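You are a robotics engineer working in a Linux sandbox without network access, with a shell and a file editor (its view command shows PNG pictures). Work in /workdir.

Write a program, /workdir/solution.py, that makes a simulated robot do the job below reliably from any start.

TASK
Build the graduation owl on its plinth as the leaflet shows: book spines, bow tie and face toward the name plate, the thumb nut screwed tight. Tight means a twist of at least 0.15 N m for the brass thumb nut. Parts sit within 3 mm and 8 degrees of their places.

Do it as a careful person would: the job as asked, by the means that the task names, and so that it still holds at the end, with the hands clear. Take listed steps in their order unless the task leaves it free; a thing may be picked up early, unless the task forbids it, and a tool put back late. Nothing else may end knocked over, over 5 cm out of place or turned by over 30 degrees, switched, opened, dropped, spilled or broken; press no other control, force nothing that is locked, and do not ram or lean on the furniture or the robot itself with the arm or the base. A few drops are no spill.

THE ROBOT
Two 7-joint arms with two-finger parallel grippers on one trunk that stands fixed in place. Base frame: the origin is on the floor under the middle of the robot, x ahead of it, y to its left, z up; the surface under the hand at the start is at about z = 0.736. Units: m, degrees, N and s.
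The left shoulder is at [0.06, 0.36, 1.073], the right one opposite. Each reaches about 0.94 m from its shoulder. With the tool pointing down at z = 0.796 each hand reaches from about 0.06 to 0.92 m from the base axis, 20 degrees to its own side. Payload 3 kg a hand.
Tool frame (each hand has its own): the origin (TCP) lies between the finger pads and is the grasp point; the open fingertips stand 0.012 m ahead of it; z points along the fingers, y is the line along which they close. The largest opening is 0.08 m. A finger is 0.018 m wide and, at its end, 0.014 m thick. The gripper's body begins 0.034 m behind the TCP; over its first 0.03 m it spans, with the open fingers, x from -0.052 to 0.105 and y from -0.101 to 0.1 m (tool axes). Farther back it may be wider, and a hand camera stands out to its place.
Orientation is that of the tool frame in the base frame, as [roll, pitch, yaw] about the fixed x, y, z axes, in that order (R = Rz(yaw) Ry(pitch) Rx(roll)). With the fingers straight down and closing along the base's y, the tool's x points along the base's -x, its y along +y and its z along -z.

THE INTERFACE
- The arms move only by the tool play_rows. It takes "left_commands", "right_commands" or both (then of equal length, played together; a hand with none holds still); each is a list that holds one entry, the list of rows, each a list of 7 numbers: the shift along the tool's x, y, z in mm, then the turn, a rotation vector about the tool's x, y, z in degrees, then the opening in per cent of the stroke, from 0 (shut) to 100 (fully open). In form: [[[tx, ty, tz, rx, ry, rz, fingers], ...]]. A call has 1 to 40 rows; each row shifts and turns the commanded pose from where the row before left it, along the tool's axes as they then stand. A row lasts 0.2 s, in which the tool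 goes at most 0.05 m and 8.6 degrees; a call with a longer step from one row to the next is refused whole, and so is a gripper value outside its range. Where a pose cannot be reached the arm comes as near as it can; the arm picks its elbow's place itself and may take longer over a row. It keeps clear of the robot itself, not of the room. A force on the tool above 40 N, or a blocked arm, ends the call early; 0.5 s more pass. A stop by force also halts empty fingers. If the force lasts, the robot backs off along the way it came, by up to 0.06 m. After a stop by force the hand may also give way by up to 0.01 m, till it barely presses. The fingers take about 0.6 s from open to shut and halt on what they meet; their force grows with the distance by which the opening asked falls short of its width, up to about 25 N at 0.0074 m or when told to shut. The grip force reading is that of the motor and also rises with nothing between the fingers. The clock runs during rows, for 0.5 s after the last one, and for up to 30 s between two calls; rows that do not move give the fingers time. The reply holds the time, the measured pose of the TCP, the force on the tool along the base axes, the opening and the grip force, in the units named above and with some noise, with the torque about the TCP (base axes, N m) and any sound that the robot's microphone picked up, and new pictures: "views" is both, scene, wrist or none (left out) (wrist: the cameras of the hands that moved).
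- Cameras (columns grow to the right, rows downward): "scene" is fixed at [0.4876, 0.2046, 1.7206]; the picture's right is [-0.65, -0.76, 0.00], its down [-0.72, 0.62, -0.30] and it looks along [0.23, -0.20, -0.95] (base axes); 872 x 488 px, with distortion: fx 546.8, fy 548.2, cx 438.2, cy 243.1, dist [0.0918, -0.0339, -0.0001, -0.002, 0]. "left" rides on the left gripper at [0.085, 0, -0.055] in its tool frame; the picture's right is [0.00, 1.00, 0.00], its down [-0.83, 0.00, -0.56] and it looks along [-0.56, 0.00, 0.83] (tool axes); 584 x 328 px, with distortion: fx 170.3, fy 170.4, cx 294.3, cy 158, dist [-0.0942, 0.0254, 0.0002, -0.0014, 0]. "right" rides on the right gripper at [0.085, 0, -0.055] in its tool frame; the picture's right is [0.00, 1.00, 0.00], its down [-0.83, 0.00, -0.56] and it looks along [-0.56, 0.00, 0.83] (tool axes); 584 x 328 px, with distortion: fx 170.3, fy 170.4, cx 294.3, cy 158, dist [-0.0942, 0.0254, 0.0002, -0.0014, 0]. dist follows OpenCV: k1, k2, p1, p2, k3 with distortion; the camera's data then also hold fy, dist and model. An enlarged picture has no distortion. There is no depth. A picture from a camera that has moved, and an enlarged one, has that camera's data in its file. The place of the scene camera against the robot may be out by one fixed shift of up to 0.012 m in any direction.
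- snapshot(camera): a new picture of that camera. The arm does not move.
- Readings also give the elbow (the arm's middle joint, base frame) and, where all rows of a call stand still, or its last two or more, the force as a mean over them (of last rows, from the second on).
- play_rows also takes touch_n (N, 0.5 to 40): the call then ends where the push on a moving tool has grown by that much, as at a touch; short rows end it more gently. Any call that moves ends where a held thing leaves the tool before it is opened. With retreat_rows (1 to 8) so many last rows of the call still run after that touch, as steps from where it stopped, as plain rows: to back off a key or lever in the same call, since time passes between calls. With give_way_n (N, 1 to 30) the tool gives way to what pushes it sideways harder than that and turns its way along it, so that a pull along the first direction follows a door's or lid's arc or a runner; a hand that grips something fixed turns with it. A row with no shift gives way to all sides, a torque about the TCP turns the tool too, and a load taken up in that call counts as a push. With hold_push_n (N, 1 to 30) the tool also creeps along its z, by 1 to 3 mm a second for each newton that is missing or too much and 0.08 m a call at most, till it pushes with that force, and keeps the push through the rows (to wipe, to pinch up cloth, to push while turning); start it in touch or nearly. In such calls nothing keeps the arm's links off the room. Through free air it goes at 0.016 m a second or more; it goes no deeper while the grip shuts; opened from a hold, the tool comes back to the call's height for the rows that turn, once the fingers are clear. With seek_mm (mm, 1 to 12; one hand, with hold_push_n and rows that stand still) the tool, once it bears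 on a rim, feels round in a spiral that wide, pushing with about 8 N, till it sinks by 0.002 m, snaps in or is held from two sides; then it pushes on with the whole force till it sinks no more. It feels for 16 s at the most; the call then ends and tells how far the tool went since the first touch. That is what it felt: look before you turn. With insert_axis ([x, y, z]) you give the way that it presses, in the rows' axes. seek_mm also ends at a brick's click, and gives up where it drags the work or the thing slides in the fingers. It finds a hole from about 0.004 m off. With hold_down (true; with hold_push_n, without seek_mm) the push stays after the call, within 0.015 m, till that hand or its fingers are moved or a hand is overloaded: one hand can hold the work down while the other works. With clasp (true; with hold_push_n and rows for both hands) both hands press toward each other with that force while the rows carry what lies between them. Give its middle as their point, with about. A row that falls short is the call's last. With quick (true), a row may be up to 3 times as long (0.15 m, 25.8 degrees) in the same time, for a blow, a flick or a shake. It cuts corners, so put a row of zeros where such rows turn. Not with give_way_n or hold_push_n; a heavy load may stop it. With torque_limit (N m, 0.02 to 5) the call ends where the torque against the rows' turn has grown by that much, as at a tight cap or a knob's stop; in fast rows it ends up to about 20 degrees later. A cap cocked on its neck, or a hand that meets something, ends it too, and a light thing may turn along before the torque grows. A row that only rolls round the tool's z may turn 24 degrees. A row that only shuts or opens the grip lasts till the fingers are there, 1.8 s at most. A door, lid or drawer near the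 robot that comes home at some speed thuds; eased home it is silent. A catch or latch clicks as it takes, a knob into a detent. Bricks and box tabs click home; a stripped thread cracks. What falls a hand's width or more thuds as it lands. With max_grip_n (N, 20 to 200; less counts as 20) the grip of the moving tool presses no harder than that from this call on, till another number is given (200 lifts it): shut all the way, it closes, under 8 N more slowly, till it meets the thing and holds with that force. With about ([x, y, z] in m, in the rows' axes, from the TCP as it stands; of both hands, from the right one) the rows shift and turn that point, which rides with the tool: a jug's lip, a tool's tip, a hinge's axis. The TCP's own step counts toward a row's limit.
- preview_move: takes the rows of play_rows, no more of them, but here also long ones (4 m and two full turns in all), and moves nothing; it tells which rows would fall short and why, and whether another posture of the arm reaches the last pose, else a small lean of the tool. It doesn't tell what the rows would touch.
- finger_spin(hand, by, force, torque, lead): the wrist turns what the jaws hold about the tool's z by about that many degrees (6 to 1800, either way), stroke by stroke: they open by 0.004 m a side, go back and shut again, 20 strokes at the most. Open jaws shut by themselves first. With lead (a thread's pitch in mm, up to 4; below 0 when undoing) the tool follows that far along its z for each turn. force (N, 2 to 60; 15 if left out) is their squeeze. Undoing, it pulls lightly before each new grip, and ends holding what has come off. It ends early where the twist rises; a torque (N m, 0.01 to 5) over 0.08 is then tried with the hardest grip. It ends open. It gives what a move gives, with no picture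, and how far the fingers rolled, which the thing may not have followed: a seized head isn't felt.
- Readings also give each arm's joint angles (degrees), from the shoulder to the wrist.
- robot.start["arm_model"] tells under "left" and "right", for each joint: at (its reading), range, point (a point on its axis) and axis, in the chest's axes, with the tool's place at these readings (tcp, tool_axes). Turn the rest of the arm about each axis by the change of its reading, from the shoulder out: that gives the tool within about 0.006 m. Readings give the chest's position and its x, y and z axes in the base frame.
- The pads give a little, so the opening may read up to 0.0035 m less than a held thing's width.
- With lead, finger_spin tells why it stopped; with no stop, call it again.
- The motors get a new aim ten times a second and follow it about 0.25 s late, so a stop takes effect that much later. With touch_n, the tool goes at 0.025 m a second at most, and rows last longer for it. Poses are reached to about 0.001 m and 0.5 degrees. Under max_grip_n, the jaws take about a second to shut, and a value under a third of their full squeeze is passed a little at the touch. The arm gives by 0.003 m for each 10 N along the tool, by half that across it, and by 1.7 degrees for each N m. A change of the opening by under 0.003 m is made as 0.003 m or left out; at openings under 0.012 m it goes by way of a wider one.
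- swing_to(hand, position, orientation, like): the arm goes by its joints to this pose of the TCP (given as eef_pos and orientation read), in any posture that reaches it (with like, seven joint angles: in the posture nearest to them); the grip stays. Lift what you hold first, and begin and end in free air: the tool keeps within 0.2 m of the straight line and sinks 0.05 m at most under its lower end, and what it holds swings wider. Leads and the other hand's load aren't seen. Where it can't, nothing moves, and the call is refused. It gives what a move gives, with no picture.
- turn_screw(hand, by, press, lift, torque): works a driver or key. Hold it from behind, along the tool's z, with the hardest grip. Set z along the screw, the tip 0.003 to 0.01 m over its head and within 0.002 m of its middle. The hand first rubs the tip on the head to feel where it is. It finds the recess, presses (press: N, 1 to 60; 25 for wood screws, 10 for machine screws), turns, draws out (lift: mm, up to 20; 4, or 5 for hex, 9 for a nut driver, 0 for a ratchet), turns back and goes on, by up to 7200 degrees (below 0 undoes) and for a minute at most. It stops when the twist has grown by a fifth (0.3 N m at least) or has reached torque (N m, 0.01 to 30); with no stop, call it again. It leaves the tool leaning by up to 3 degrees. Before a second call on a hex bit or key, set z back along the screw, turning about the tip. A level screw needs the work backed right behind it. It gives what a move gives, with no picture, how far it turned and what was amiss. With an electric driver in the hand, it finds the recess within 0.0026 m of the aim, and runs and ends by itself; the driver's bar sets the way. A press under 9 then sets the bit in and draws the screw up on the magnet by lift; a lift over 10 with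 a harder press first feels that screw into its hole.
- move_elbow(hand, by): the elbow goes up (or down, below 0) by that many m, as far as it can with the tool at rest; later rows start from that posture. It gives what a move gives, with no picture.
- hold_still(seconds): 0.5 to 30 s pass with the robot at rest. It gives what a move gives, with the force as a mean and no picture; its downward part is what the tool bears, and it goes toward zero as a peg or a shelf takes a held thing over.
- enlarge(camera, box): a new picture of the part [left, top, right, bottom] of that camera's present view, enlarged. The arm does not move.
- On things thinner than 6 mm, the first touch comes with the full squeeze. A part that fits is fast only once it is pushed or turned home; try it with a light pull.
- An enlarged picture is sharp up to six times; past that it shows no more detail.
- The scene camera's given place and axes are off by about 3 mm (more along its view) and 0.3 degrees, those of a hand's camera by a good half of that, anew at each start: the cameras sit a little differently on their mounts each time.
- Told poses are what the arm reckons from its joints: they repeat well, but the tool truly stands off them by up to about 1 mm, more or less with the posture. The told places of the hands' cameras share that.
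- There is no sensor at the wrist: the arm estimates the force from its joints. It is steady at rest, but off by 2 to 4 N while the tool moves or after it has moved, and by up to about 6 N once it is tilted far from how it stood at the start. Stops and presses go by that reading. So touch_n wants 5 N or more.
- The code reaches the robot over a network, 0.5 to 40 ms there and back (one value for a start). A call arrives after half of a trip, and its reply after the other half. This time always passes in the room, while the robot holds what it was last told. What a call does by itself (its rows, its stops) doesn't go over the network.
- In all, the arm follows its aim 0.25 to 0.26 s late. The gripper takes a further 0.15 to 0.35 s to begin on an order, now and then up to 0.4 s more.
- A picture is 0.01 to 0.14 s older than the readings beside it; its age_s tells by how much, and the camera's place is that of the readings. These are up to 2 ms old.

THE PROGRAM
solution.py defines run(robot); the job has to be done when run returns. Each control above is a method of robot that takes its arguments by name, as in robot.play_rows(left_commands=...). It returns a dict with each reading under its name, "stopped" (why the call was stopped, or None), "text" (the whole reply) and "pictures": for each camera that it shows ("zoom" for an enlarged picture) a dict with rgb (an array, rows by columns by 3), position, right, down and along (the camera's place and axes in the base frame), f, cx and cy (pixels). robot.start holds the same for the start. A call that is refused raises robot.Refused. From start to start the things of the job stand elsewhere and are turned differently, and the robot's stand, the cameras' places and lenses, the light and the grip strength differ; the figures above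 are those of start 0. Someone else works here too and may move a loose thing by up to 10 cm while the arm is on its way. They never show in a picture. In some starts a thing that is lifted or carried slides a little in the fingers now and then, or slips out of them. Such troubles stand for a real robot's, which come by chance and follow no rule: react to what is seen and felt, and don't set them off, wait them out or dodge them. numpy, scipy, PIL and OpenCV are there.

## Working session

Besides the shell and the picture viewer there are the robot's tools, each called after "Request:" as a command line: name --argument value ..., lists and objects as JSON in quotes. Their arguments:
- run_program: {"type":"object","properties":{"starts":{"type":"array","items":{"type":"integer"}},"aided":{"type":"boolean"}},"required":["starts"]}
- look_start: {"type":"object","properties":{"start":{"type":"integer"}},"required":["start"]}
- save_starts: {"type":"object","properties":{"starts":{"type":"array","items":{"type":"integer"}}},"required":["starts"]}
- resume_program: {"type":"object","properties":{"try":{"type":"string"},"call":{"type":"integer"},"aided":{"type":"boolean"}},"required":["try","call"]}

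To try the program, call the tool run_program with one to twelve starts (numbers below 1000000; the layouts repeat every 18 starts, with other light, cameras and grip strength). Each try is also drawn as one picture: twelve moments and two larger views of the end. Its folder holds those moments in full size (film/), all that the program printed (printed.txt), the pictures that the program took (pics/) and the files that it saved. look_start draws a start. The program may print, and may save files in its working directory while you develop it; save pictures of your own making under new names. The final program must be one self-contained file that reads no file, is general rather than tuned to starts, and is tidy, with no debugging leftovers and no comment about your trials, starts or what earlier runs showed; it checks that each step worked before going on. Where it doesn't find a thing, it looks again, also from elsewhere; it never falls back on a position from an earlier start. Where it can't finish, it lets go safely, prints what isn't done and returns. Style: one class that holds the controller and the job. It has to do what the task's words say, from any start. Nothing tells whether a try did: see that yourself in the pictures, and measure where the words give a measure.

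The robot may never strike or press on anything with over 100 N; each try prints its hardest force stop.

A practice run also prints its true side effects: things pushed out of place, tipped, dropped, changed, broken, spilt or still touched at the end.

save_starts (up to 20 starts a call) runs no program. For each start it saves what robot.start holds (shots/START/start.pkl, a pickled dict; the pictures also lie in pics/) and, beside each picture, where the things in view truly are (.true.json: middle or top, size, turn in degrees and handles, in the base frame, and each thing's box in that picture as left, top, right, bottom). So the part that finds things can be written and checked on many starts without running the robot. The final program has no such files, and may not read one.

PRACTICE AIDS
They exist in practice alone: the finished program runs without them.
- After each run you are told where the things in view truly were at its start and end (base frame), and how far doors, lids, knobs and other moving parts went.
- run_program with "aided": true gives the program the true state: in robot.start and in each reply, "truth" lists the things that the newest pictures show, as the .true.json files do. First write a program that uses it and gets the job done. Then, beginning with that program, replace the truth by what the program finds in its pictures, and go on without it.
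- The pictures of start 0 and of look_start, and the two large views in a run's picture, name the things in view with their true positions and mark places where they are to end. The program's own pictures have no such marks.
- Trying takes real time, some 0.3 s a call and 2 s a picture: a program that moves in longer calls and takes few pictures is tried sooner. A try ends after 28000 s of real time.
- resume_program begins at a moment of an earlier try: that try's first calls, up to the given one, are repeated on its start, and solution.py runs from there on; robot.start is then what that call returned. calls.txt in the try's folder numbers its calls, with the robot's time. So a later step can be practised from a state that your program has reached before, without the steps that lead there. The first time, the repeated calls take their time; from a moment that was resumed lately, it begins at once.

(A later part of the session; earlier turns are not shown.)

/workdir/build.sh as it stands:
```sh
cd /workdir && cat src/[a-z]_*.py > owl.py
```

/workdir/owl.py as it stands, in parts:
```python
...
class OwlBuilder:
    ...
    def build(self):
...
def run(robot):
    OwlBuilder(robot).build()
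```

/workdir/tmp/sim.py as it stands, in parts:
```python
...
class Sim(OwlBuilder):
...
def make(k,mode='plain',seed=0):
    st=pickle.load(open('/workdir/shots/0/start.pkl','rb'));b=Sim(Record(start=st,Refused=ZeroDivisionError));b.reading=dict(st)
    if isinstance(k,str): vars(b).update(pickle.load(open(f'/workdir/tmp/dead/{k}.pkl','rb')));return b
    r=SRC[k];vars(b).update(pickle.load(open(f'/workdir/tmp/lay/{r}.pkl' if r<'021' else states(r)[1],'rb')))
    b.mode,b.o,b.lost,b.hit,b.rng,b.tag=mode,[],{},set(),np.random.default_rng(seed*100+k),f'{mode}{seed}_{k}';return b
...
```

```bash
cd /workdir; sed -n 460,906p src/f_job.py
```

```text
        """What it costs an arm to come down to a tool pose from its first posture; 0 if no joint nears its end."""
        model, over, best = self.arms[hand].model, at(z=100) @ tool, np.inf
        for way in swings(self.chest @ kinematics(model, np.array(model["at"]))[0], over):
            miss, spare, _ = rehearse(model, model["at"], inv(self.chest) @ [*way[::2], blend(over, tool, 0.5), tool])
            best = min(best, max(0, miss[-3:].max() / MM - 2) + max(0, 4 - spare[-3:, 3:].min()))
            if not best:
                break
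        return best

    def free_spots(self, name, count):
        """Well spread, handy places on the bare table with room for a thing."""
        own = widen(relief([(SHAPES[name], self.known[name])]), 8 * MM) > 0
        taken = relief(self.single_out(name)[1]) > 0
        room = ndimage.distance_transform_edt((self.table.bare | own & (not self.held)) & ~taken) * CELL
        merit = np.minimum(room, 0.09) - 0.25 * abs(GRID[..., 0] - 0.66) - 0.08 * abs(GRID[..., 1])
        merit -= norm(GRID - np.clip(GRID, np.min(self.sites, 0), np.max(self.sites, 0)), axis=-1)
        merit[room < norm(np.ptp(SHAPES[name].corners, axis=0)[:2]) / 2 + 12 * MM] = -np.inf
        spots = []
        while len(spots) < count and np.isfinite(merit.max()):
            spots.append(GRID[np.unravel_index(merit.argmax(), merit.shape)])
            merit[norm(GRID - spots[-1], axis=-1) < 0.08] = -np.inf
        return spots

    def stops(self, name):
        """Places where a part may be put down to be gripped anew, and what each costs."""
        if "wing" in name:
            prices = [9, 3, 2, 5, 5]
            hooks = [self.known["stand"] @ at(0, -30, 58) @ hook for hook in HOOKS if "stand" in self.known]
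        else:
            prices, hooks = [0] + [3] * (8 if self.known[name][2, 2] < 0.9 else 0), []
        places = [(hook, 1) for hook in hooks] + [
            (place, price) for spot in self.free_spots(name, 5) for rest, price in zip(RESTS[name], prices)
            for place in turned_about(name, spot, self.table.z, [rest])[::2]]
        return [place for place, _ in places], [price for _, price in places]

    def rate(self, grips, places):
        """For each place of a thing, each hand and each grip: the arm's effort there and on its way up."""
        places, poses = np.reshape(places, (-1, 4, 4)), np.array([grip.pose for grip in grips])
        lowest = np.transpose([(placed(grip.pose, hand_shape(min(80, round(grip.width + 8))).corners)
                                @ places[:, 2, :3].T).min(0) + places[:, 2, 3] for grip in grips])
        place, grip = np.nonzero(lowest > self.table.z)
        tools, costs = places[place] @ poses[grip], np.full((len(places), 2, len(grips)), np.inf)
        lifted = tools.copy()
        lifted[:, 2, 3] = self.table.z + (POST + 40) * MM
        for side, hand in enumerate(HANDS):
            costs[place, side, grip] = np.maximum(self.effort(hand, tools), self.effort(hand, lifted))
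        return costs.reshape(len(places), 2 * len(grips))

    def plan(self, name, goals):
        """The cheapest way to bring a thing to one of some poses: its cost and its first move."""
        held, cloud = self.held, self.cloud(name)
        grips = GRIPS[name] + ([Record(pose=inv(held.pose), width=held.width, cost=0)] if held else [])
        options = [(hand, grip) for hand in HANDS for grip in grips]
        gripping = np.array([grip.cost + 3 * self.tried[hand, id(grip)] for hand, grip in options], float)
        places, checked = [self.known[name], *goals], set()
        costs = self.rate(grips, places)
        if held:
            costs[0] = [0 if hand == held.hand and grip is grips[-1] else np.inf for hand, grip in options]
            gripping[len(grips) - 1::len(grips)] = np.inf
            checked.add((0, costs[0].argmin()))
        ends, direct = 1 + len(goals), True
        while True:
            cost, route = cheapest_route(costs[0] + (0 if held else gripping), costs[ends:], costs[1:ends], gripping)
            if direct and cost > 9:
                stops, prices = self.stops(name)
                costs = np.vstack([costs, self.rate(grips, stops) + np.reshape(prices, (-1, 1)) / 2])
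                places, direct = places + stops, False
                continue
            if not np.isfinite(cost):
                return Record(cost=cost)
            visits = [0] + [ends + stop for _, stop in route[:-1]] + [1 + route[-1][1]]
            fresh = {(place, option) for k, (option, _) in enumerate(route) for place in visits[k:k + 2]} - checked
            if not fresh:
                hand, grip = options[route[0][0]]
                return Record(cost=cost, hand=hand, grip=grip, goal=places[visits[1]], last=len(route) == 1)
            for place, option in fresh:
                costs[place, option] += self.hindrance(name, places[place], *options[option], cloud, 0 < place < ends)
            checked |= fresh

    def hindrance(self, name, place, hand, grip, cloud, final):
        """What the things around and the ends of the joints add to the cost of a grip on a thing at a place."""
        tool, jaws = place @ grip.pose, hand_shape(min(80, round(grip.width + 8)))
        if rise_needed([(jaws, tool)], placed(place, SHAPES[name].skin), 0, 0.5 * MM) > 0:
            return np.inf
        if final and name == "nut" and tool[2, 2] > -0.997:
            return np.inf
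        margin = 10 if "wing" in name and not self.held else 3  # a wing turns a little as it is gripped
        cost = (self.fall(hand, tool, grip.width, cloud, margin) / FALLS.get(name, 3) / MM if final
                else self.elbow_room(hand, tool, grip.width, cloud)[0])
        if cost < 50:
            cost += 20 * max(0, self.screened(hand, at(z=20) @ tool, name, at(z=20) @ place) - 0.1 - 0.3 * final * ("wing" not in name))
            cost += self.contortion(hand, tool)
        return cost

    # ------------------------------------------------------------ handling

    def approach(self, name, hand, grip):
        """Looks at a thing and puts the open fingers round it, unless it is too far from where it was taken to be."""
        planned, views = self.known[name], []
        self.arms[hand].jaws = min(80, self.elbow_room(hand, planned @ grip.pose, grip.width, self.cloud(name))[1])
        self.travel(hand, at(z=100) @ planned @ grip.pose)
        self.check_surroundings(hand, planned[:3, 3])
        slack = (4, 4, 2, 4, 4, 10) if "wing" in name or planned[2, 2] < 0.999 else (4, 4, 2, 0.5, 0.5, 10)
        views.append(self.close_up(hand, name))
        self.measure(name, views, slack, (-10, 0, 10))
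        if not near(self.known[name], planned, 7 * MM, 15):
            return False
        self.travel(hand, at(z=45) @ self.known[name] @ grip.pose)
        views.append(self.close_up(hand, name))
        self.measure(name, views, slack, (-6, 0, 6))
        if grade(SHAPES[name], self.known[name], views[1:], self.things(name), (1, 1, 1, 1, 1, 2))[0] < FAINT:
            raise RuntimeError(f"the {name} has just been moved")
        if "book" in name and abs(self.known[name][2, 3] - self.table.z) < 5 * MM:
            self.shift_table(self.known[name][2, 3] - self.table.z)
        self.note(name, settle(name, self.known[name], self.table.z))
        self.tried[hand, id(grip)] += 1
        self.reach(hand, [at(z=height) @ self.known[name] @ grip.pose for height in (30, 0)], touch_n=TOUCH)
        return True

    def pick(self, name, hand, grip):
        """Grips a thing and lifts it."""
        if not self.approach(name, hand, grip):
            return
        pose = self.known[name]
        self.set_jaws(hand, 0)
        if abs(self.opening(hand) + 1 - grip.width) > 5:
            raise RuntimeError(f"the fingers did not close on the {name} as they should")
        prior = inv(self.tool(hand)) @ pose
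        self.held = Record(name=name, hand=hand, width=grip.width, prior=prior, pose=prior, quality=SURE)
        self.handled.add(name)
        self.table.bare |= widen(relief([(SHAPES[name], pose)], self.table.z + 5 * MM), 5 * MM) > 0
        self.reach(hand, [at(z=20) @ pose @ grip.pose], pace=8)
        self.check_grasp()

    def lower(self, goal, height, touch=TOUCH):
        """Brings the held thing gently to a height in millimetres over a pose, or till it touches.
        Gives the height that it got to."""
        self.follow(self.held.hand, [at(z=height) @ goal @ inv(self.held.pose)], touch_n=touch)
        return (self.known[self.held.name][2, 3] - goal[2, 3]) / MM

    def hover(self, goal, height):
        """Holds the thing in the hand exactly over a pose."""
        self.travel(self.held.hand, at(z=height + 6) @ goal @ inv(self.held.pose))
        for _ in range(4):
            steady = self.check_grasp()
            self.reach(self.held.hand, [at(z=height) @ goal @ inv(self.held.pose)], pace=5)
            if steady:
                return

    def release(self):
        """Opens the fingers and lifts the hand off the thing."""
        held, self.held = self.held, None
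        self.set_jaws(held.hand, held.width + 11)
        self.reach(held.hand, [at(z=45) @ self.tool(held.hand)], pace=15)

    def put_down(self, goal):
        """Sets the held thing on the table, or a wing in the stand."""
        name = self.held.name
        if placed(goal, SHAPES[name].corners)[:, 2].min() > self.table.z + 8 * MM:
            return self.insert("stand", inv(self.known["stand"]) @ goal, HOOK_MARKS, 14, 8)
        self.hover(goal, 8)
        if self.lower(goal, 0) > 4:
            raise RuntimeError(f"something is in the way of the {name}")
        self.release()
        self.note(name, goal)

    def insert(self, base, seat, marks, entry, depth):
        """Lowers the held part to its seat on another thing. It meets that thing at a height entry
        over the seat, and has found its way in once it is lower by depth; both in millimetres."""
        held = self.held
        for _ in range(4):
            self.sight(at(z=entry + 5) @ self.known[base] @ seat, base, marks)
            goal = self.known[base] @ seat
            self.hover(goal, entry + 4)
            stop = self.fall(held.hand, goal @ inv(held.pose), held.width, self.cloud(held.name)) / MM
            inside = max(entry - depth, stop)
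            if self.lower(goal, inside) < inside + 2 and self.check_grasp():
                self.lower(goal, stop)
                self.release()
                self.known[held.name] = goal
                return
            self.reach(held.hand, [at(z=entry + 12) @ goal @ inv(held.pose)], pace=10)
        raise RuntimeError(f"the {held.name} does not go onto the {base}")

    def screw_on(self, seat):
        """Sets the held nut on the end of the thread and screws it down."""
        self.sight(at(z=14) @ self.known["plinth"] @ seat, "plinth", POST_MARKS)
        goal = self.known["plinth"] @ seat
        self.hover(goal, 12)
        self.lower(goal, 6, 5)
        hand, self.held, self.known["nut"] = self.held.hand, None, goal
        self.tighten(hand)

    def tighten(self, hand):
        """Screws the nut between the fingers down till there have been three signs that it is tight:
        it bears the twist asked for, or it takes the owl along although that is pressed to the table."""
        self.spin_down(hand)
        signs = 0
        for _ in range(12):
            signs += int(self.nip_up(hand) > TWIST) + int(self.follow_owl(hand) > FLAT / 3)
            self.tight = signs >= 3
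            if self.tight:
                return self.reach(hand, [at(z=35) @ self.tool(hand)], pace=15)
        raise RuntimeError("the nut does not get tight")

    def spin_down(self, hand):
        """Spins the nut till its twist rises twice running or the owl turns along."""
        arm, stops = self.arms[hand], 0
        for _ in range(12):
            self.reading = self.robot.finger_spin(hand=hand, by=40 if stops else 450, force=15, torque=SNUG, lead=PITCH)
            arm.aim, arm.jaws = self.tool(hand), 36
            stops = (stops + 1) * ("twist" in self.reading["text"])
            if self.follow_owl(hand) > 30 or stops == 2:
                return
            over = self.known["nut"][:3, 3] + 16.5 * MM * Z
            self.follow(hand, [shift(*(over - arm.aim[:3, 3])) @ level(arm.aim @ DOWN) @ DOWN])
        raise RuntimeError("the nut does not come down the thread")

    def nip_up(self, hand):
        """Turns the nut on by one flat while the fingertips, on both sides of the tassel's cord, press the
        owl to the table. They lean, so that their ridges cannot catch under the nut. Gives the twist felt."""
        arm, middle = self.arms[hand], self.known["tassel"] @ at(z=14)
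        strokes = [[middle @ turn(Z, yaw + side * FLAT / 2) @ DOWN @ turn(Y, lean) for side in (1, -1)]
                   for yaw in (0, 180) for lean in (20, -20)]
        start = min(strokes, key=lambda ends: sum(min(self.effort(hand, end), 9) + self.best_way(hand, end)[0]
                                                  for end in ends))[0]
        sink, screw = np.kron(np.eye(2), -start[2, :3])
        self.travel(hand, at(z=25) @ start)
        self.reach(hand, [at(z=6) @ start], touch_n=TOUCH)
        self.follow(hand, [start], pace=4)
        self.play(hand, [PRESS / 2 * sink] * 2)
        arm.jaws = 0
        self.play(hand, [STILL] * 3 + [FLAT / 6 * screw] * 6)
        arm.jaws, loaded = 36, self.reading[hand + "_wrist_torque"][2]
        self.play(hand, [STILL] * 4)
        twist = loaded - self.reading[hand + "_wrist_torque"][2]
        self.play(hand, [-4 * screw, STILL, -2 * PRESS * sink])  # rubs the board back on its play
        arm.aim = self.tool(hand)
        return twist

    def follow_owl(self, hand):
        """Measures the owl anew under a hand that works on its nut. Gives the degrees that it has turned."""
        before, nut = self.known["plinth"], [(SHAPES["nut"], self.known["nut"])]
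        views = [self.overview(hand, sharp=False), self.close_up(hand, "mortarboard")]
        guesses = [before @ turn(Z, yaw) for yaw in range(0, 360, 5)]
        guess = max(guesses, key=lambda pose: agreement(self.owl, pose, views, nut, 50)[0])
        self.note("plinth", level(fit(self.owl, guess, views, (4, 4, 0.1, 0.1, 0.1, 5), nut, 6 * MM)[0]))
        self.known["nut"] = self.known["plinth"] @ OWL["nut"]
        return gap(before, self.known["plinth"])[1]

    def mount(self, goal):
        """Puts the held part in its place on the owl and checks it there."""
        name, hand, seat = self.held.name, self.held.hand, inv(self.known["plinth"]) @ goal
        if "wing" in name:
            self.insert("body", inv(OWL["body"]) @ seat, SLOT_MARKS, 14, 8)
        elif name == "nut":
            self.screw_on(seat)
        else:
            self.insert("plinth", seat, POST_MARKS, POST - seat[2, 3] / MM, 27)
        self.measure(name, [self.close_up(hand, name)], (1, 1, 3, 3, 3, 5))
        if not self.accept(name):
            raise RuntimeError(f"the {name} does not sit in its place")

    def accept(self, name):
        """Counts a part as mounted if it was last seen in its place."""
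        middle = shift(*SHAPES[name].middle * ("wing" in name))
        place = inv(self.known["plinth"]) @ self.known[name] @ middle
        for seat in self.seats[name]:
            if near(place, seat @ middle, 3.5 * MM, PLAY.get(name, 7)) and (self.tight or name != "nut"):
                self.built[name] = seat
                self.note("plinth", self.known["plinth"])
                self.owl = joined([(SHAPES["plinth"], np.eye(4))] + [(SHAPES[part], self.built[part]) for part in self.built])
                return True
        return False

    def set_aside(self):
        """Lays the held thing on a free spot as it hangs in the hand."""
        name, hand, pose = self.held.name, self.held.hand, self.known[self.held.name]
        drop = self.table.z - placed(pose, SHAPES[name].corners)[:, 2].min()
        goals = [shift(*(spot - pose[:2, 3]), drop) @ pose for spot in self.free_spots(name, 8)]
        costs = [self.effort(hand, tool) + self.elbow_room(hand, tool, self.held.width, self.cloud(name))[0]
                 for tool in (at(z=5) @ goal @ inv(self.held.pose) for goal in goals)]
        goal = goals[int(np.argmin(costs))]
        self.travel(hand, at(z=40) @ goal @ inv(self.held.pose))
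        self.lower(goal, 0, 6)
        self.release()
        self.forget(name)

    def recover(self):
        """Gets the hands clear after a failed step."""
        for hand in HANDS:
            if not self.held and not self.arms[hand].jaws:
                self.set_jaws(hand, self.opening(hand) + 10)
            if self.tool(hand)[2, 3] < HIGH - 0.06:
                self.follow(hand, [at(z=50) @ self.tool(hand)], pace=15)
        if self.held and self.held.quality < FAINT:
            self.set_aside()

    # ------------------------------------------------------------ the steps

    def bring(self, name, goals, limit=np.inf):
        """Gets a thing into a hand that can take it to one of the poses that goals() gives, by way of other
        places if it has to be gripped anew. Gives that pose, or None where the way costs more than a limit."""
        for _ in range(14):
            if name not in self.known:
                raise RuntimeError(f"the {name} is not to be seen")
            move = self.plan(name, goals())
            if self.held and np.isinf(move.cost):
                self.set_aside()
            elif not self.held and move.cost >= limit:
                return None
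            elif not self.held:
                self.pick(name, move.hand, move.grip)
            elif move.last:
                return move.goal
            else:
                self.put_down(move.goal)
        raise RuntimeError(f"the {name} could not be gripped well")

    def places(self, name):
        return [self.known["plinth"] @ seat for seat in self.seats[name]]

    def add(self, name):
        """Mounts a part; where that is awkward, other things are moved first."""
        if self.held and self.held.name != name:
            self.set_aside()
        if name in self.known and not self.held:
            if name == "nut" and near(self.known[name], self.places(name)[0], 12 * MM, 180):
                move = self.plan(name, [self.known[name]])
                if np.isfinite(move.cost) and self.approach(name, move.hand, move.grip):
                    self.tighten(move.hand)
            if self.accept(name):
                return
        limit = AWKWARD
        for _ in range(6):
            goal = self.bring(name, lambda: self.places(name), limit)
            if goal is not None:
                return self.mount(goal)
            if not (self.clear_way(name) or self.bring_in_reach(*set(SEATS) - set(self.built))):
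                limit = np.inf
        raise RuntimeError(f"no grip takes the {name} to its place")

    def shift_to(self, name, goals):
        """Puts a thing at one of some poses on the table, if it can."""
        goal = self.bring(name, lambda: goals) if goals else None
        if goal is not None:
            self.put_down(goal)
        return goal is not None

    def clear_way(self, name):
        """Moves a loose part that keeps the hand from a good grip on another. Tells whether it did."""
        loose = {part: self.known.pop(part) for part in SEATS if part in self.known and part not in (name, *self.built)}
        move = self.plan(name, self.places(name))
        self.known.update(loose)
        for part, pose in loose.items():
            if move.cost < AWKWARD:
                arm = self.arm_at(move.hand, self.known[name] @ move.grip.pose, move.grip.width + 14)
                spots = [place for place in self.stops(part)[0] if gap(place, self.known[name])[0] > 0.12]
                if rise_needed(arm, placed(pose, SHAPES[part].skin), 0, 7 * MM) > 0 and self.shift_to(part, spots):
                    return True
        return False

    def outlook(self, place, names):
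        """What it would cost to mount some parts with the plinth at a place."""
        here = self.known["plinth"]
        self.note("plinth", place)
        cost = sum(min(self.plan(name, self.places(name)).cost, 100) for name in names)
        self.note("plinth", here)
        return cost

    def bring_in_reach(self, *names):
        """Turns or moves the plinth by its post if that makes some parts much easier to mount. Tells whether it did."""
        if "head" in self.built:
            return False
        here, cloud, names = self.known["plinth"], self.cloud("plinth"), set(names) & set(self.known)
        spots = [here[:2, 3] - (back, 0) for back in (0, 0.02, 0.04)] + self.free_spots("plinth", 5)
        places = np.array([here] + [place for spot in spots for place in turned_about("plinth", spot, self.table.z, [np.eye(4)])
                                    if rise_needed([(SHAPES["plinth"], place)], cloud, 0, 8 * MM) <= 0])
        moving = np.array([0] + [10 + 30 * gap(place, here)[0] + gap(place, here)[1] / 60
                                 + 4 * (rise_needed([(SHAPES["plinth"], place)], cloud, 0, 30 * MM) > 0) for place in places[1:]])
        hopes, costs = moving.copy(), np.full(len(places), np.inf)
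        for name in names:
            grips = seating_grips(name)
            ends = self.rate(grips, places @ self.seats[name][0]) + [grip.cost for grip in grips] * 2
            hopes += np.minimum((ends + np.minimum(self.rate(grips, self.known[name]), 8)).min(1), 100)
        costs[0], hopes[0] = self.outlook(here, names), np.inf
        for _ in range(8):
            best = hopes.argmin()
            if hopes[best] + 4 > costs.min():
                break
            costs[best] = moving[best] + self.outlook(places[best], names) + self.plan("plinth", [places[best]]).cost
            hopes += near(places, places[best], 0.05, 40) * min(costs[best] - hopes[best], 20)
            hopes[best] = np.inf
        return bool(costs.argmin()) and self.shift_to("plinth", [places[costs.argmin()]])

    def pair_wings(self, *wings):
        """Settles which wing goes to which side, and first."""
        if not all(wing in self.known for wing in wings):
            raise RuntimeError("a wing is not to be seen")
        costs = np.minimum([[self.plan(wing, [self.known["plinth"] @ seat]).cost for seat in SEATS[wing]]
                            for wing in wings], 100)
        sides = (0, 1) if np.trace(costs) <= np.trace(costs[::-1]) else (1, 0)
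        order = np.argsort(costs[(0, 1), sides])
        self.known.update(zip(wings, [self.known[wings[k]] for k in order]))
        self.seats.update(zip(wings, [[SEATS["wing"][sides[k]]] for k in order]))

    def persist(self, step, *names):
        """Tries a step on some parts several times, with a new look at everything in between."""
        self.suspects.clear()
        self.tried.clear()
        for attempt in range(7):
            try:
                if attempt:
                    self.recover()
                    self.survey(*names)
                return step(*names)
            except self.troubles as trouble:
                print(f"Trouble: {trouble}.")
        raise RuntimeError("a step failed too often")

    def withdraw(self):
        """Lays down what is still in a hand and takes both hands away."""
        with suppress(*self.troubles):
            self.recover()
            if self.held:
                self.set_aside()
        for hand in HANDS:
            with suppress(*self.troubles):
                self.park(hand)

    def build(self):
        parts = list(SEATS)
        with suppress(*self.troubles):
            self.persist(self.survey, *parts)
            for stage in (parts[:4], parts[4:]):
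                if "wing" in stage:
                    self.persist(self.pair_wings, *stage[:2])
                self.persist(self.bring_in_reach, *stage)
                for name in stage:
                    self.persist(self.add, name)
        self.withdraw()
        missing = [name for name in parts if name not in self.built]
        print(f"Not done: {', '.join(missing)}." if missing else "The owl is built and its nut is tight.")


def run(robot):
    OwlBuilder(robot).build()
```

```bash
cd /workdir; cat tmp/sim.py; cat tmp/ed.py
```

```text
"""kinematic rehearsal of the job: python sim.py mode [layouts]"""
from case import *
from dev import fmt
from multiprocessing import Pool
import owl
SRC={0:'019_start0',3:'019_start3',4:'019_start4',6:'019_start6',10:'019_start10',11:'019_start11',9:'020_start27',15:'020_start33',19:'020_start19',25:'020_start25',30:'020_start30'}
SRC.update({k:f'026_start{k}' for k in(1,2,5,7,8,12)});SRC.update({k:f'030_start{k}' for k in(13,14,16,17)})
class Sim(OwlBuilder):
    drop=None;verbose=0
    def survey(s,*w):
        s.known.update(s.lost);s.lost={}
        if 'plinth' in s.known: s.note('plinth',s.known['plinth'])
    def recover(s): pass
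    def withdraw(s): pass
    def scatter(s,name,rests,r0,r1):
        p=s.known[name];cloud=s.cloud(name)
        for _ in range(200):
            a=s.rng.uniform(0,6.3);spot=p[:2,3]+s.rng.uniform(r0,r1)*np.array([np.cos(a),np.sin(a)])
            P=turned_about(name,spot,s.table.z,[rests[s.rng.integers(len(rests))]]);q=P[s.rng.integers(len(P))]
            c=tuple(np.int32((spot-GRID[0,0])/CELL))
            if .55<spot[0]<.9 and s.table.bare[c] and spot[1]<np.max(s.sites,0)[1]+.02 and rise_needed([(SHAPES[name],q)],cloud,0,.006)<=0: s.note(name,q);return
    def pick(s,name,hand,grip):
        s.tried[hand,id(grip)]+=1
        if s.mode=='move' and name not in s.hit and name not in('plinth','tassel') and s.rng.random()<.5:
            s.hit.add(name);s.scatter(name,RESTS[name][:1],.05,.1);s.o.append(f'{name}:moved');raise RuntimeError('x')
        s.table.bare |= widen(relief([(SHAPES[name], s.known[name])], s.table.z + 5 * MM), 5 * MM) > 0
        if s.mode=='drop' and name not in s.hit and name!='plinth' and s.rng.random()<.5:
            s.hit.add(name);s.scatter(name,RESTS[name][1:],.0,.1);s.o.append(f'{name}:drop{s.known[name][2,:3].round(1)}');raise RuntimeError('x')
        p=inv(grip.pose)@shift(*s.rng.normal(0,.0004,3))@turn(s.rng.normal(0,.7,3))
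        s.held=Record(name=name,hand=hand,width=grip.width,prior=p,pose=p,quality=SURE);s.note(name,at(z=20)@s.known[name])
        s.o.append(f'{name[:3]}{s.last.cost:.0f}')
    def plan(s,name,goals):
        t=time.time();s.last=super().plan(name,goals)
        if s.verbose: print('plan',name,fmt(s.known[name]),fmt(s.last),f'{time.time()-t:.1f}s')
        return s.last
    def put_down(s,goal):
        n=s.held.name;s.held=None;s.note(n,goal);s.o[-1]+='h' if goal[2,3]-s.table.z>.01 and goal[2,2]>.99 else '_' if goal[2,2]>.99 else '~'
        if n=='plinth': s.o[-1]+=fmt(goal)
    def set_aside(s):
        n=s.held.name;p=s.known[n];s.held=None;spot=s.free_spots(n,1)[0]
        s.lost[n]=shift(*(spot-p[:2,3]),-.02)@p;s.forget(n);s.o[-1]+='ASIDE'
    def mount(s,goal):
        n=s.held.name;s.held=None;s.known[n]=goal;s.tight=True;assert s.accept(n)
    def persist(s,step,*names):
        s.tried.clear()
        for k in range(5):
            try: s.survey();return step(*names)
            except RuntimeError as e:
                if 'no grip' in str(e) or 'well' in str(e): break
        n=names[0];s.o.append(f'DEAD:{n}{fmt(s.known.get(n))}');s.held=None
        pickle.dump({k:v for k,v in vars(s).items() if k not in('robot','troubles')},open(f'/workdir/tmp/dead/{s.tag}_{n}.pkl','wb'))
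        s.known[n]=s.places(n)[0];s.tight=True;s.accept(n)
def make(k,mode='plain',seed=0):
    st=pickle.load(open('/workdir/shots/0/start.pkl','rb'));b=Sim(Record(start=st,Refused=ZeroDivisionError));b.reading=dict(st)
    if isinstance(k,str): vars(b).update(pickle.load(open(f'/workdir/tmp/dead/{k}.pkl','rb')));return b
    r=SRC[k];vars(b).update(pickle.load(open(f'/workdir/tmp/lay/{r}.pkl' if r<'021' else states(r)[1],'rb')))
    b.mode,b.o,b.lost,b.hit,b.rng,b.tag=mode,[],{},set(),np.random.default_rng(seed*100+k),f'{mode}{seed}_{k}';return b
def one(a):
    cv2.setNumThreads(1);b=make(*a);t=time.time();owl.print=lambda *a:0;b.build()
    return f'{a[0]} {time.time()-t:.0f}s '+' '.join(b.o)
if __name__=='__main__':
    for l in Pool(2).imap(one,[(k,sys.argv[1],int(sys.argv[2])) for k in (list(map(int,sys.argv[3:])) or sorted(SRC))]): print(l,flush=True)
import os
os.chdir('/workdir/src')
def sub(f,a,b):
    s=open(f).read(); assert a in s,(f,a); open(f,'w').write(s.replace(a,b))
def between(f,a,b,new):
    s=open(f).read(); i=s.index(a); j=s.index(b,i+1) if b else len(s); open(f,'w').write(s[:i]+new+s[j:])
def build(): os.system('sh /workdir/build.sh')
```

```bash
cd /workdir/tmp; export OMP_NUM_THREADS=1; cat > prof.py <<'E'
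from sim import *
import cProfile,pstats
b=make(int(sys.argv[1]));Sim.verbose=1
cv2.setNumThreads(1)
cProfile.run('b.build()','/tmp/p.out')
print(b.o)
pstats.Stats('/tmp/p.out').sort_stats('cumtime').print_stats(28)
E
timeout 500 python prof.py 0 2>&1 | cut -c1-170 | tail -120
```

```text
plan mortarboard (838.5,-153.8,733.7 y13.4 t0.0) cost=inf 0.6s
plan plinth (615.1,27.7,733.7 y60.0 t0.0) cost=0.00 hand=left grip=grip(z[-0.  0. -1.] x[ 1. -0. -0.] at[  0.  -0. 170.]) goal=(615.1,27.7,733.7 y60.0 t0.0) last=True 0.1
plan second wing (834.4,-251.8,733.5 y25.1 t0.0) cost=24.04 hand=right grip=grip(z[ 0.1  0.  -1. ] x[-1.   0.  -0.1] at[-0.4  0.  33.4]) goal=(606.6,-77.9,748.1 y67.0 t0.
plan collar (609.9,-241.5,733.7 y-14.2 t0.0) cost=7.63 hand=right grip=grip(z[ 0. -0. -1.] x[-0.5  0.9 -0. ] at[-0.   0.  14.5]) goal=(649.6,-260.6,733.7 y150.0 t0.0) las
plan nut (727.6,8.9,733.7 y2.5 t0.0) cost=12.29 hand=left grip=grip(z[-0.3 -0.2 -1. ] x[ 0.8  0.5 -0.3] at[ 0.8  0.5 16.8]) goal=(660.0,170.0,733.7 y0.0 t0.0) last=False 
plan head (807.2,-11.8,733.7 y-12.5 t0.0) cost=1.84 hand=right grip=grip(z[ 0.   0.7 -0.7] x[0.  0.7 0.7] at[-0.  -2.7 24.9]) goal=(595.1,27.7,859.7 y15.0 t0.0) last=True
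plan tassel (662.0,-115.0,781.5 y-112.9 t0.3) cost=0.05 hand=right grip=grip(z[-0.  0. -1.] x[ 1. -0. -0.] at[ 3.2  0.4 12.3]) goal=(595.1,27.7,915.7 y-5.0 t0.0) last=Tru
plan wing (799.5,-193.8,733.5 y-113.5 t0.0) cost=13.35 hand=right grip=grip(z[-0.3  0.  -1. ] x[ 1.  -0.  -0.3] at[ 1.2 -0.  33.2]) goal=(749.4,-248.1,736.4 y-60.0 t65.5)
plan mortarboard (838.5,-153.8,733.7 y13.4 t0.0) cost=inf 0.6s
plan plinth (615.1,27.7,733.7 y60.0 t0.0) cost=0.00 hand=left grip=grip(z[-0.  0. -1.] x[ 1. -0. -0.] at[  0.  -0. 170.]) goal=(595.1,27.7,733.7 y15.0 t0.0) last=True 0.1
plan second wing (834.4,-251.8,733.5 y25.1 t0.0) cost=20.40 hand=right grip=grip(z[ 0.1  0.  -1. ] x[-1.   0.  -0.1] at[-0.4  0.  33.4]) goal=(606.6,-77.9,748.1 y67.0 t0.
plan collar (609.9,-241.5,733.7 y-14.2 t0.0) cost=7.09 hand=right grip=grip(z[-0.  0. -1.] x[ 0.5 -0.9 -0. ] at[ 0.  -0.  14.5]) goal=(660.0,-263.3,733.7 y180.0 t0.0) las
plan nut (727.6,8.9,733.7 y2.5 t0.0) cost=0.70 hand=right grip=grip(z[-0.  0. -1.] x[ 0.3 -1.  -0. ] at[ 0.  -0.  14.5]) goal=(660.0,87.5,921.7 y45.0 t0.0) last=True 1.5s
plan head (807.2,-11.8,733.7 y-12.5 t0.0) cost=3.31 hand=right grip=grip(z[ 0.   0.7 -0.7] x[0.  0.7 0.7] at[-0.  -2.7 24.9]) goal=(660.0,87.5,859.7 y45.0 t0.0) last=True
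plan tassel (662.0,-115.0,781.5 y-112.9 t0.3) cost=0.23 hand=right grip=grip(z[-0.  0. -1.] x[ 1. -0. -0.] at[ 0. -0.  6.]) goal=(660.0,87.5,915.7 y25.0 t0.0) last=True 0
plan wing (799.5,-193.8,733.5 y-113.5 t0.0) cost=14.53 hand=right grip=grip(z[-0.3  0.  -1. ] x[ 1.  -0.  -0.3] at[ 1.2 -0.  33.2]) goal=(749.4,-248.1,736.4 y-60.0 t65.5)
plan mortarboard (838.5,-153.8,733.7 y13.4 t0.0) cost=inf 0.8s
plan plinth (615.1,27.7,733.7 y60.0 t0.0) cost=0.00 hand=left grip=grip(z[-0.  0. -1.] x[ 1. -0. -0.] at[  0.  -0. 170.]) goal=(660.0,87.5,733.7 y45.0 t0.0) last=True 0.1
plan second wing (834.4,-251.8,733.5 y25.1 t0.0) cost=17.53 hand=right grip=grip(z[ 0.1 -0.  -1. ] x[ 1.  -0.3  0.1] at[-0.4  0.1 33.4]) goal=(581.2,-137.7,748.1 y-113.0 
plan collar (609.9,-241.5,733.7 y-14.2 t0.0) cost=1.62 hand=right grip=grip(z[ 0.2 -0.7 -0.7] x[ 0.2 -0.7  0.7] at[-0.5  2.  17.7]) goal=(575.1,27.7,847.7 y180.0 t0.0) la
plan nut (727.6,8.9,733.7 y2.5 t0.0) cost=5.24 hand=left grip=grip(z[ 0.  0. -1.] x[-1.  0. -0.] at[-0.   0.  14.5]) goal=(575.1,27.7,921.7 y180.0 t0.0) last=True 5.2s
plan head (807.2,-11.8,733.7 y-12.5 t0.0) cost=6.23 hand=left grip=grip(z[ 0.2 -0.7 -0.7] x[ 0.2 -0.7  0.7] at[-0.8  2.6 24.9]) goal=(575.1,27.7,859.7 y180.0 t0.0) last=T
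plan tassel (662.0,-115.0,781.5 y-112.9 t0.3) cost=0.09 hand=right grip=grip(z[-0.  0. -1.] x[ 1. -0. -0.] at[ 0. -0.  6.]) goal=(575.1,27.7,915.7 y160.0 t0.0) last=True 
plan wing (799.5,-193.8,733.5 y-113.5 t0.0) cost=24.69 hand=right grip=grip(z[-0.3  0.  -1. ] x[ 1.  -0.  -0.3] at[ 1.2 -0.  33.2]) goal=(730.0,136.3,736.4 y90.0 t65.5) l
plan mortarboard (838.5,-153.8,733.7 y13.4 t0.0) cost=inf 0.6s
plan plinth (615.1,27.7,733.7 y60.0 t0.0) cost=0.00 hand=left grip=grip(z[-0.  0. -1.] x[ 1. -0. -0.] at[  0.  -0. 170.]) goal=(575.1,27.7,733.7 y180.0 t0.0) last=True 0.
plan second wing (834.4,-251.8,733.5 y25.1 t0.0) cost=28.98 hand=right grip=grip(z[ 0.3  0.  -1. ] x[-1.   0.  -0.3] at[-1.2  0.  33.2]) goal=(720.0,-235.0,733.5 y150.0 t
plan collar (609.9,-241.5,733.7 y-14.2 t0.0) cost=10.31 hand=right grip=grip(z[-0.3 -0.5 -0.8] x[-0.4 -0.7  0.6] at[ 0.8  1.5 17.7]) goal=(615.1,27.7,847.7 y135.0 t0.0) l
plan nut (727.6,8.9,733.7 y2.5 t0.0) cost=11.79 hand=right grip=grip(z[ 0.3  0.1 -0.9] x[0.9 0.2 0.3] at[-1.  -0.3 17. ]) goal=(720.0,-235.0,733.7 y0.0 t0.0) last=False 5
plan head (807.2,-11.8,733.7 y-12.5 t0.0) cost=6.41 hand=right grip=grip(z[ 0.1  0.3 -1. ] x[-0.3 -0.9 -0.3] at[-0.3 -1.2 25.8]) goal=(615.1,27.7,859.7 y135.0 t0.0) last=
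plan tassel (662.0,-115.0,781.5 y-112.9 t0.3) cost=0.24 hand=right grip=grip(z[-0. -0. -1.] x[ 0.9  0.3 -0. ] at[0. 0. 6.]) goal=(615.1,27.7,915.7 y115.0 t0.0) last=True 
plan wing (799.5,-193.8,733.5 y-113.5 t0.0) cost=10.34 hand=right grip=grip(z[-0.3  0.  -1. ] x[ 1.  -0.  -0.3] at[ 1.2 -0.  33.2]) goal=(749.4,-248.1,736.4 y-60.0 t65.5)
plan mortarboard (838.5,-153.8,733.7 y13.4 t0.0) cost=inf 0.7s
plan plinth (615.1,27.7,733.7 y60.0 t0.0) cost=0.00 hand=left grip=grip(z[-0.  0. -1.] x[ 1. -0. -0.] at[  0.  -0. 170.]) goal=(615.1,27.7,733.7 y135.0 t0.0) last=True 0.
plan second wing (834.4,-251.8,733.5 y25.1 t0.0) cost=15.64 hand=right grip=grip(z[ 0.1 -0.  -1. ] x[ 1.  -0.3  0.1] at[-0.4  0.1 33.4]) goal=(581.2,-137.7,748.1 y-113.0 
plan collar (609.9,-241.5,733.7 y-14.2 t0.0) cost=6.83 hand=right grip=grip(z[ 0.3 -0.5 -0.8] x[ 0.4 -0.7  0.6] at[-0.8  1.5 17.7]) goal=(615.1,27.7,847.7 y-30.0 t0.0) la
plan nut (727.6,8.9,733.7 y2.5 t0.0) cost=9.79 hand=right grip=grip(z[ 0.3  0.1 -0.9] x[0.9 0.2 0.3] at[-1.  -0.3 17. ]) goal=(720.0,-235.0,733.7 y0.0 t0.0) last=False 5.
plan head (807.2,-11.8,733.7 y-12.5 t0.0) cost=5.41 hand=right grip=grip(z[ 0.1  0.5 -0.8] x[-0.2 -0.8 -0.5] at[-0.6 -2.  25.4]) goal=(615.1,27.7,859.7 y-30.0 t0.0) last=
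plan tassel (662.0,-115.0,781.5 y-112.9 t0.3) cost=0.02 hand=right grip=grip(z[-0.  0. -1.] x[ 1. -0. -0.] at[ 3.2  0.4 12.3]) goal=(615.1,27.7,915.7 y-50.0 t0.0) last=Tr
plan wing (799.5,-193.8,733.5 y-113.5 t0.0) cost=28.37 hand=right grip=grip(z[-0.3 -0.1 -1. ] x[-0.9 -0.2  0.3] at[ 1.2  0.3 33.2]) goal=(606.6,-77.9,748.1 y67.0 t0.0) la
plan mortarboard (838.5,-153.8,733.7 y13.4 t0.0) cost=inf 0.6s
plan plinth (615.1,27.7,733.7 y60.0 t0.0) cost=0.00 hand=left grip=grip(z[-0. -0. -1.] x[ 0.  1. -0.] at[  0.   0. 170.]) goal=(615.1,27.7,733.7 y-30.0 t0.0) last=True 0.
plan second wing (834.4,-251.8,733.5 y25.1 t0.0) cost=12.27 hand=right grip=grip(z[ 0.1  0.  -1. ] x[-1.   0.  -0.1] at[-0.4  0.  33.4]) goal=(606.6,-77.9,748.1 y67.0 t0.
plan collar (609.9,-241.5,733.7 y-14.2 t0.0) cost=2.87 hand=right grip=grip(z[ 0.2 -0.7 -0.7] x[ 0.2 -0.7  0.7] at[-0.5  2.  17.7]) goal=(730.0,127.5,847.7 y75.0 t0.0) la
plan nut (727.6,8.9,733.7 y2.5 t0.0) cost=7.05 hand=right grip=grip(z[ 0.3  0.2 -1. ] x[-0.8 -0.5 -0.3] at[-0.8 -0.5 16.8]) goal=(660.0,0.0,733.7 y0.0 t0.0) last=False 4.
plan head (807.2,-11.8,733.7 y-12.5 t0.0) cost=6.75 hand=right grip=grip(z[ 0.6  0.3 -0.7] x[0.6 0.4 0.7] at[-2.4 -1.4 24.9]) goal=(730.0,127.5,859.7 y75.0 t0.0) last=Tru
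plan tassel (662.0,-115.0,781.5 y-112.9 t0.3) cost=0.77 hand=left grip=grip(z[ 0.  0. -1.] x[-1.  0. -0.] at[-0.  0.  6.]) goal=(730.0,127.5,915.7 y55.0 t0.0) last=True 0
plan wing (799.5,-193.8,733.5 y-113.5 t0.0) cost=11.43 hand=right grip=grip(z[-0.3  0.  -1. ] x[ 1.  -0.  -0.3] at[ 1.2 -0.  33.2]) goal=(749.4,-248.1,736.4 y-60.0 t65.5)
plan mortarboard (838.5,-153.8,733.7 y13.4 t0.0) cost=inf 0.6s
plan plinth (615.1,27.7,733.7 y60.0 t0.0) cost=0.00 hand=left grip=grip(z[-0.  0. -1.] x[ 1. -0. -0.] at[  0.  -0. 170.]) goal=(730.0,127.5,733.7 y75.0 t0.0) last=True 0.
plan second wing (834.4,-251.8,733.5 y25.1 t0.0) cost=22.55 hand=right grip=grip(z[ 0.1  0.  -1. ] x[-1.   0.  -0.1] at[-0.4  0.  33.4]) goal=(606.6,-77.9,748.1 y67.0 t0.
plan collar (609.9,-241.5,733.7 y-14.2 t0.0) cost=5.19 hand=right grip=grip(z[ 0.2 -0.7 -0.7] x[ 0.2 -0.7  0.7] at[-0.5  2.  17.7]) goal=(660.0,87.5,847.7 y120.0 t0.0) la
plan nut (727.6,8.9,733.7 y2.5 t0.0) cost=0.70 hand=right grip=grip(z[-0.  0. -1.] x[ 0.3 -1.  -0. ] at[ 0.  -0.  14.5]) goal=(660.0,87.5,921.7 y-120.0 t0.0) last=True 2.
plan head (807.2,-11.8,733.7 y-12.5 t0.0) cost=8.56 hand=right grip=grip(z[ 0.3  0.2 -1. ] x[-0.8 -0.5 -0.3] at[-1.1 -0.6 25.8]) goal=(660.0,87.5,859.7 y120.0 t0.0) last=
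plan tassel (662.0,-115.0,781.5 y-112.9 t0.3) cost=0.63 hand=right grip=grip(z[-0. -0. -1.] x[ 0.8  0.6 -0. ] at[0. 0. 6.]) goal=(660.0,87.5,915.7 y100.0 t0.0) last=True 
plan wing (799.5,-193.8,733.5 y-113.5 t0.0) cost=10.58 hand=right grip=grip(z[-0.3  0.  -1. ] x[ 1.  -0.  -0.3] at[ 1.2 -0.  33.2]) goal=(749.4,-248.1,736.4 y-60.0 t65.5)
plan mortarboard (838.5,-153.8,733.7 y13.4 t0.0) cost=inf 0.9s
plan plinth (615.1,27.7,733.7 y60.0 t0.0) cost=0.00 hand=left grip=grip(z[-0.  0. -1.] x[ 1. -0. -0.] at[  0.  -0. 170.]) goal=(660.0,87.5,733.7 y120.0 t0.0) last=True 0.
plan plinth (615.1,27.7,733.7 y60.0 t0.0) cost=0.00 hand=left grip=grip(z[-0.  0. -1.] x[ 1. -0. -0.] at[  0.  -0. 170.]) goal=(730.0,127.5,733.7 y75.0 t0.0) last=True 0.
plan plinth (615.1,27.7,753.7 y60.0 t0.0) cost=0.00 hand=left grip=grip(z[ 0.  0. -1.] x[ 1. -0. -0.] at[ -0.7  -3.  169.8]) goal=(730.0,127.5,733.7 y75.0 t0.0) last=True
plan wing (799.5,-193.8,733.5 y-113.5 t0.0) cost=11.43 hand=right grip=grip(z[-0.3  0.  -1. ] x[ 1.  -0.  -0.3] at[ 1.2 -0.  33.2]) goal=(749.4,-248.1,736.4 y-60.0 t65.5)
plan wing (799.5,-193.8,753.5 y-113.5 t0.0) cost=10.81 hand=right grip=grip(z[-0.3 -0.  -0.9] x[ 0.9  0.  -0.3] at[ 2.2  0.1 33. ]) goal=(581.2,-137.7,748.1 y-113.0 t0.0)
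plan wing (581.2,-137.7,748.1 y-113.0 t0.0) cost=3.36 hand=right grip=grip(z[-0.7  0.  -0.7] x[ 0.7 -0.  -0.7] at[ 4.7 -0.  32.4]) goal=(721.6,96.1,804.1 y-105.0 t0.0) la
plan wing (581.2,-137.7,768.1 y-113.0 t0.0) cost=0.28 hand=right grip=grip(z[-0.7  0.  -0.7] x[ 0.7  0.  -0.7] at[ 4.7  0.3 31.7]) goal=(721.6,96.1,804.1 y-105.0 t0.0) la
plan second wing (834.4,-251.8,733.5 y25.1 t0.0) cost=12.27 hand=right grip=grip(z[ 0.1  0.  -1. ] x[-1.   0.  -0.1] at[-0.4  0.  33.4]) goal=(606.6,-77.9,748.1 y67.0 t0.
plan second wing (834.4,-251.8,753.5 y25.1 t0.0) cost=10.89 hand=right grip=grip(z[ 0.1  0.  -1. ] x[-1.   0.  -0.1] at[-1.1 -1.4 33.1]) goal=(606.6,-77.9,748.1 y67.0 t0.
plan second wing (606.6,-77.9,748.1 y67.0 t0.0) cost=1.55 hand=left grip=grip(z[-0.7  0.  -0.7] x[ 0.7 -0.  -0.7] at[ 4.7 -0.  32.4]) goal=(738.4,158.9,804.1 y75.0 t0.0) 
plan second wing (606.6,-77.9,768.1 y67.0 t0.0) cost=0.00 hand=left grip=grip(z[-0.7  0.  -0.7] x[ 0.7  0.  -0.7] at[ 4.5 -0.3 31.6]) goal=(738.4,158.9,804.1 y75.0 t0.0) 
plan collar (609.9,-241.5,733.7 y-14.2 t0.0) cost=3.43 hand=right grip=grip(z[ 0.2 -0.7 -0.7] x[ 0.2 -0.7  0.7] at[-0.5  2.  17.7]) goal=(730.0,127.5,847.7 y75.0 t0.0) la
plan collar (609.9,-241.5,753.7 y-14.2 t0.0) cost=2.45 hand=right grip=grip(z[ 0.2 -0.7 -0.7] x[ 0.2 -0.7  0.7] at[-0.4  1.  17.6]) goal=(730.0,127.5,847.7 y75.0 t0.0) la
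plan head (807.2,-11.8,733.7 y-12.5 t0.0) cost=6.75 hand=right grip=grip(z[ 0.6  0.3 -0.7] x[0.6 0.4 0.7] at[-2.4 -1.4 24.9]) goal=(730.0,127.5,859.7 y75.0 t0.0) last=Tru
plan head (807.2,-11.8,753.7 y-12.5 t0.0) cost=1.99 hand=right grip=grip(z[ 0.6  0.3 -0.7] x[0.6 0.4 0.7] at[-1.7 -1.2 24.7]) goal=(730.0,127.5,859.7 y75.0 t0.0) last=Tru
plan mortarboard (838.5,-153.8,733.7 y13.4 t0.0) cost=0.70 hand=right grip=grip(z[ 0.3  0.  -1. ] x[-1.   0.  -0.3] at[-17.9   0.   16.9]) goal=(730.0,127.5,899.7 y75.0 t
plan mortarboard (838.5,-153.8,753.7 y13.4 t0.0) cost=0.51 hand=right grip=grip(z[ 0.3  0.  -1. ] x[-1.   0.  -0.3] at[-17.9  -0.6  17. ]) goal=(730.0,127.5,899.7 y75.0 t
plan tassel (662.0,-115.0,781.5 y-112.9 t0.3) cost=2.66 hand=left grip=grip(z[ 0.  0. -1.] x[-0.9 -0.3 -0. ] at[ 3.3  0.4 12.6]) goal=(730.0,127.5,915.7 y55.0 t0.0) last=
plan tassel (662.0,-115.0,801.5 y-112.9 t0.3) cost=1.34 hand=left grip=grip(z[ 0.  0. -1.] x[-0.9 -0.3 -0. ] at[ 3.2  0.4 13.2]) goal=(730.0,127.5,915.7 y55.0 t0.0) last=
plan nut (727.6,8.9,733.7 y2.5 t0.0) cost=7.01 hand=right grip=grip(z[ 0.1  0.3 -1. ] x[-0.2 -0.9 -0.3] at[-0.2 -0.9 16.8]) goal=(660.0,0.0,733.7 y0.0 t0.0) last=False 4.
plan nut (727.6,8.9,753.7 y2.5 t0.0) cost=7.09 hand=right grip=grip(z[ 0.1  0.3 -0.9] x[-0.3 -0.9 -0.3] at[-0.  -0.7 16.5]) goal=(610.0,62.5,733.7 y0.0 t0.0) last=False 0
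plan nut (610.0,62.5,733.7 y0.0 t0.0) cost=0.00 hand=left grip=grip(z[-0.  0. -1.] x[ 1. -0. -0.] at[ 0.  -0.  14.5]) goal=(730.0,127.5,921.7 y75.0 t0.0) last=True 0.3s
plan nut (610.0,62.5,753.7 y0.0 t0.0) cost=0.00 hand=left grip=grip(z[-0. -0. -1.] x[ 1. -0. -0.] at[ 0.9 -0.1 14.7]) goal=(730.0,127.5,921.7 y75.0 t0.0) last=True 0.1s
The owl is built and its nut is tight.
['pli0_(615.1,27.7,733.7 y60.0 t0.0)', 'red8_', 'red1', 'gre2', 'blu9_', 'blu1', 'bod3_', 'bod2', 'pli0_(730.0,127.5,733.7 y75.0 t0.0)', 'win11h', 'win3', 'sec12h', 'sec2
Mon Jan  4 03:30:09 2027    /tmp/p.out

         302073610 function calls (302071529 primitive calls) in 392.852 seconds

   Ordered by: cumulative time
   List reduced from 318 to 28 due to restriction <28>

   ncalls  tottime  percall  cumtime  percall filename:lineno(function)
        1    0.000    0.000  392.852  392.852 {built-in method builtins.exec}
        1    0.000    0.000  392.852  392.852 <string>:1(<module>)
        1    0.000    0.000  392.852  392.852 /workdir/owl.py:1853(build)
       15    0.000    0.000  392.852   26.190 /workdir/tmp/sim.py:44(persist)
      157    0.018    0.000  386.894    2.464 /workdir/tmp/sim.py:32(plan)
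      157    0.649    0.004  386.785    2.464 /workdir/owl.py:1471(plan)
    18813    0.533    0.000  364.001    0.019 /workdir/owl.py:1502(hindrance)
        2    0.006    0.003  308.870  154.435 /workdir/owl.py:1793(bring_in_reach)
       18    0.000    0.000  303.504   16.861 /workdir/owl.py:1785(outlook)
       18    0.000    0.000  303.504   16.861 {built-in method builtins.sum}
      117    0.001    0.000  303.504    2.594 /workdir/owl.py:1789(<genexpr>)
     7175    0.392    0.000  219.438    0.031 /workdir/owl.py:1422(contortion)
     7863   10.962    0.001  200.625    0.026 /workdir/owl.py:794(rehearse)
   418676   38.085    0.000  103.144    0.000 /workdir/owl.py:782(kinematics)
    36277    7.370    0.000   72.266    0.002 /workdir/owl.py:740(forearm_pose)
    10076    0.140    0.000   70.487    0.007 /workdir/owl.py:1410(elbow_room)
    63636   23.639    0.000   67.530    0.001 /workdir/owl.py:834(rise_needed)
    35281    0.203    0.000   67.006    0.002 /workdir/owl.py:1057(arm_at)
       11    0.000    0.000   47.085    4.280 /workdir/owl.py:1745(add)
       13    0.000    0.000   45.045    3.465 /workdir/owl.py:1723(bring)
  3442536   12.239    0.000   43.604    0.000 /workdir/owl.py:60(turn)
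   426539   12.470    0.000   41.832    0.000 /workdir/owl.py:66(rotvec)
     5552    0.067    0.000   37.497    0.007 /workdir/owl.py:1417(fall)
        1    0.000    0.000   36.896   36.896 /workdir/owl.py:1818(pair_wings)
    16656    0.052    0.000   33.950    0.002 /workdir/owl.py:1419(<genexpr>)
   744510   29.251    0.000   33.132    0.000 /workdir/owl.py:853(under)
```

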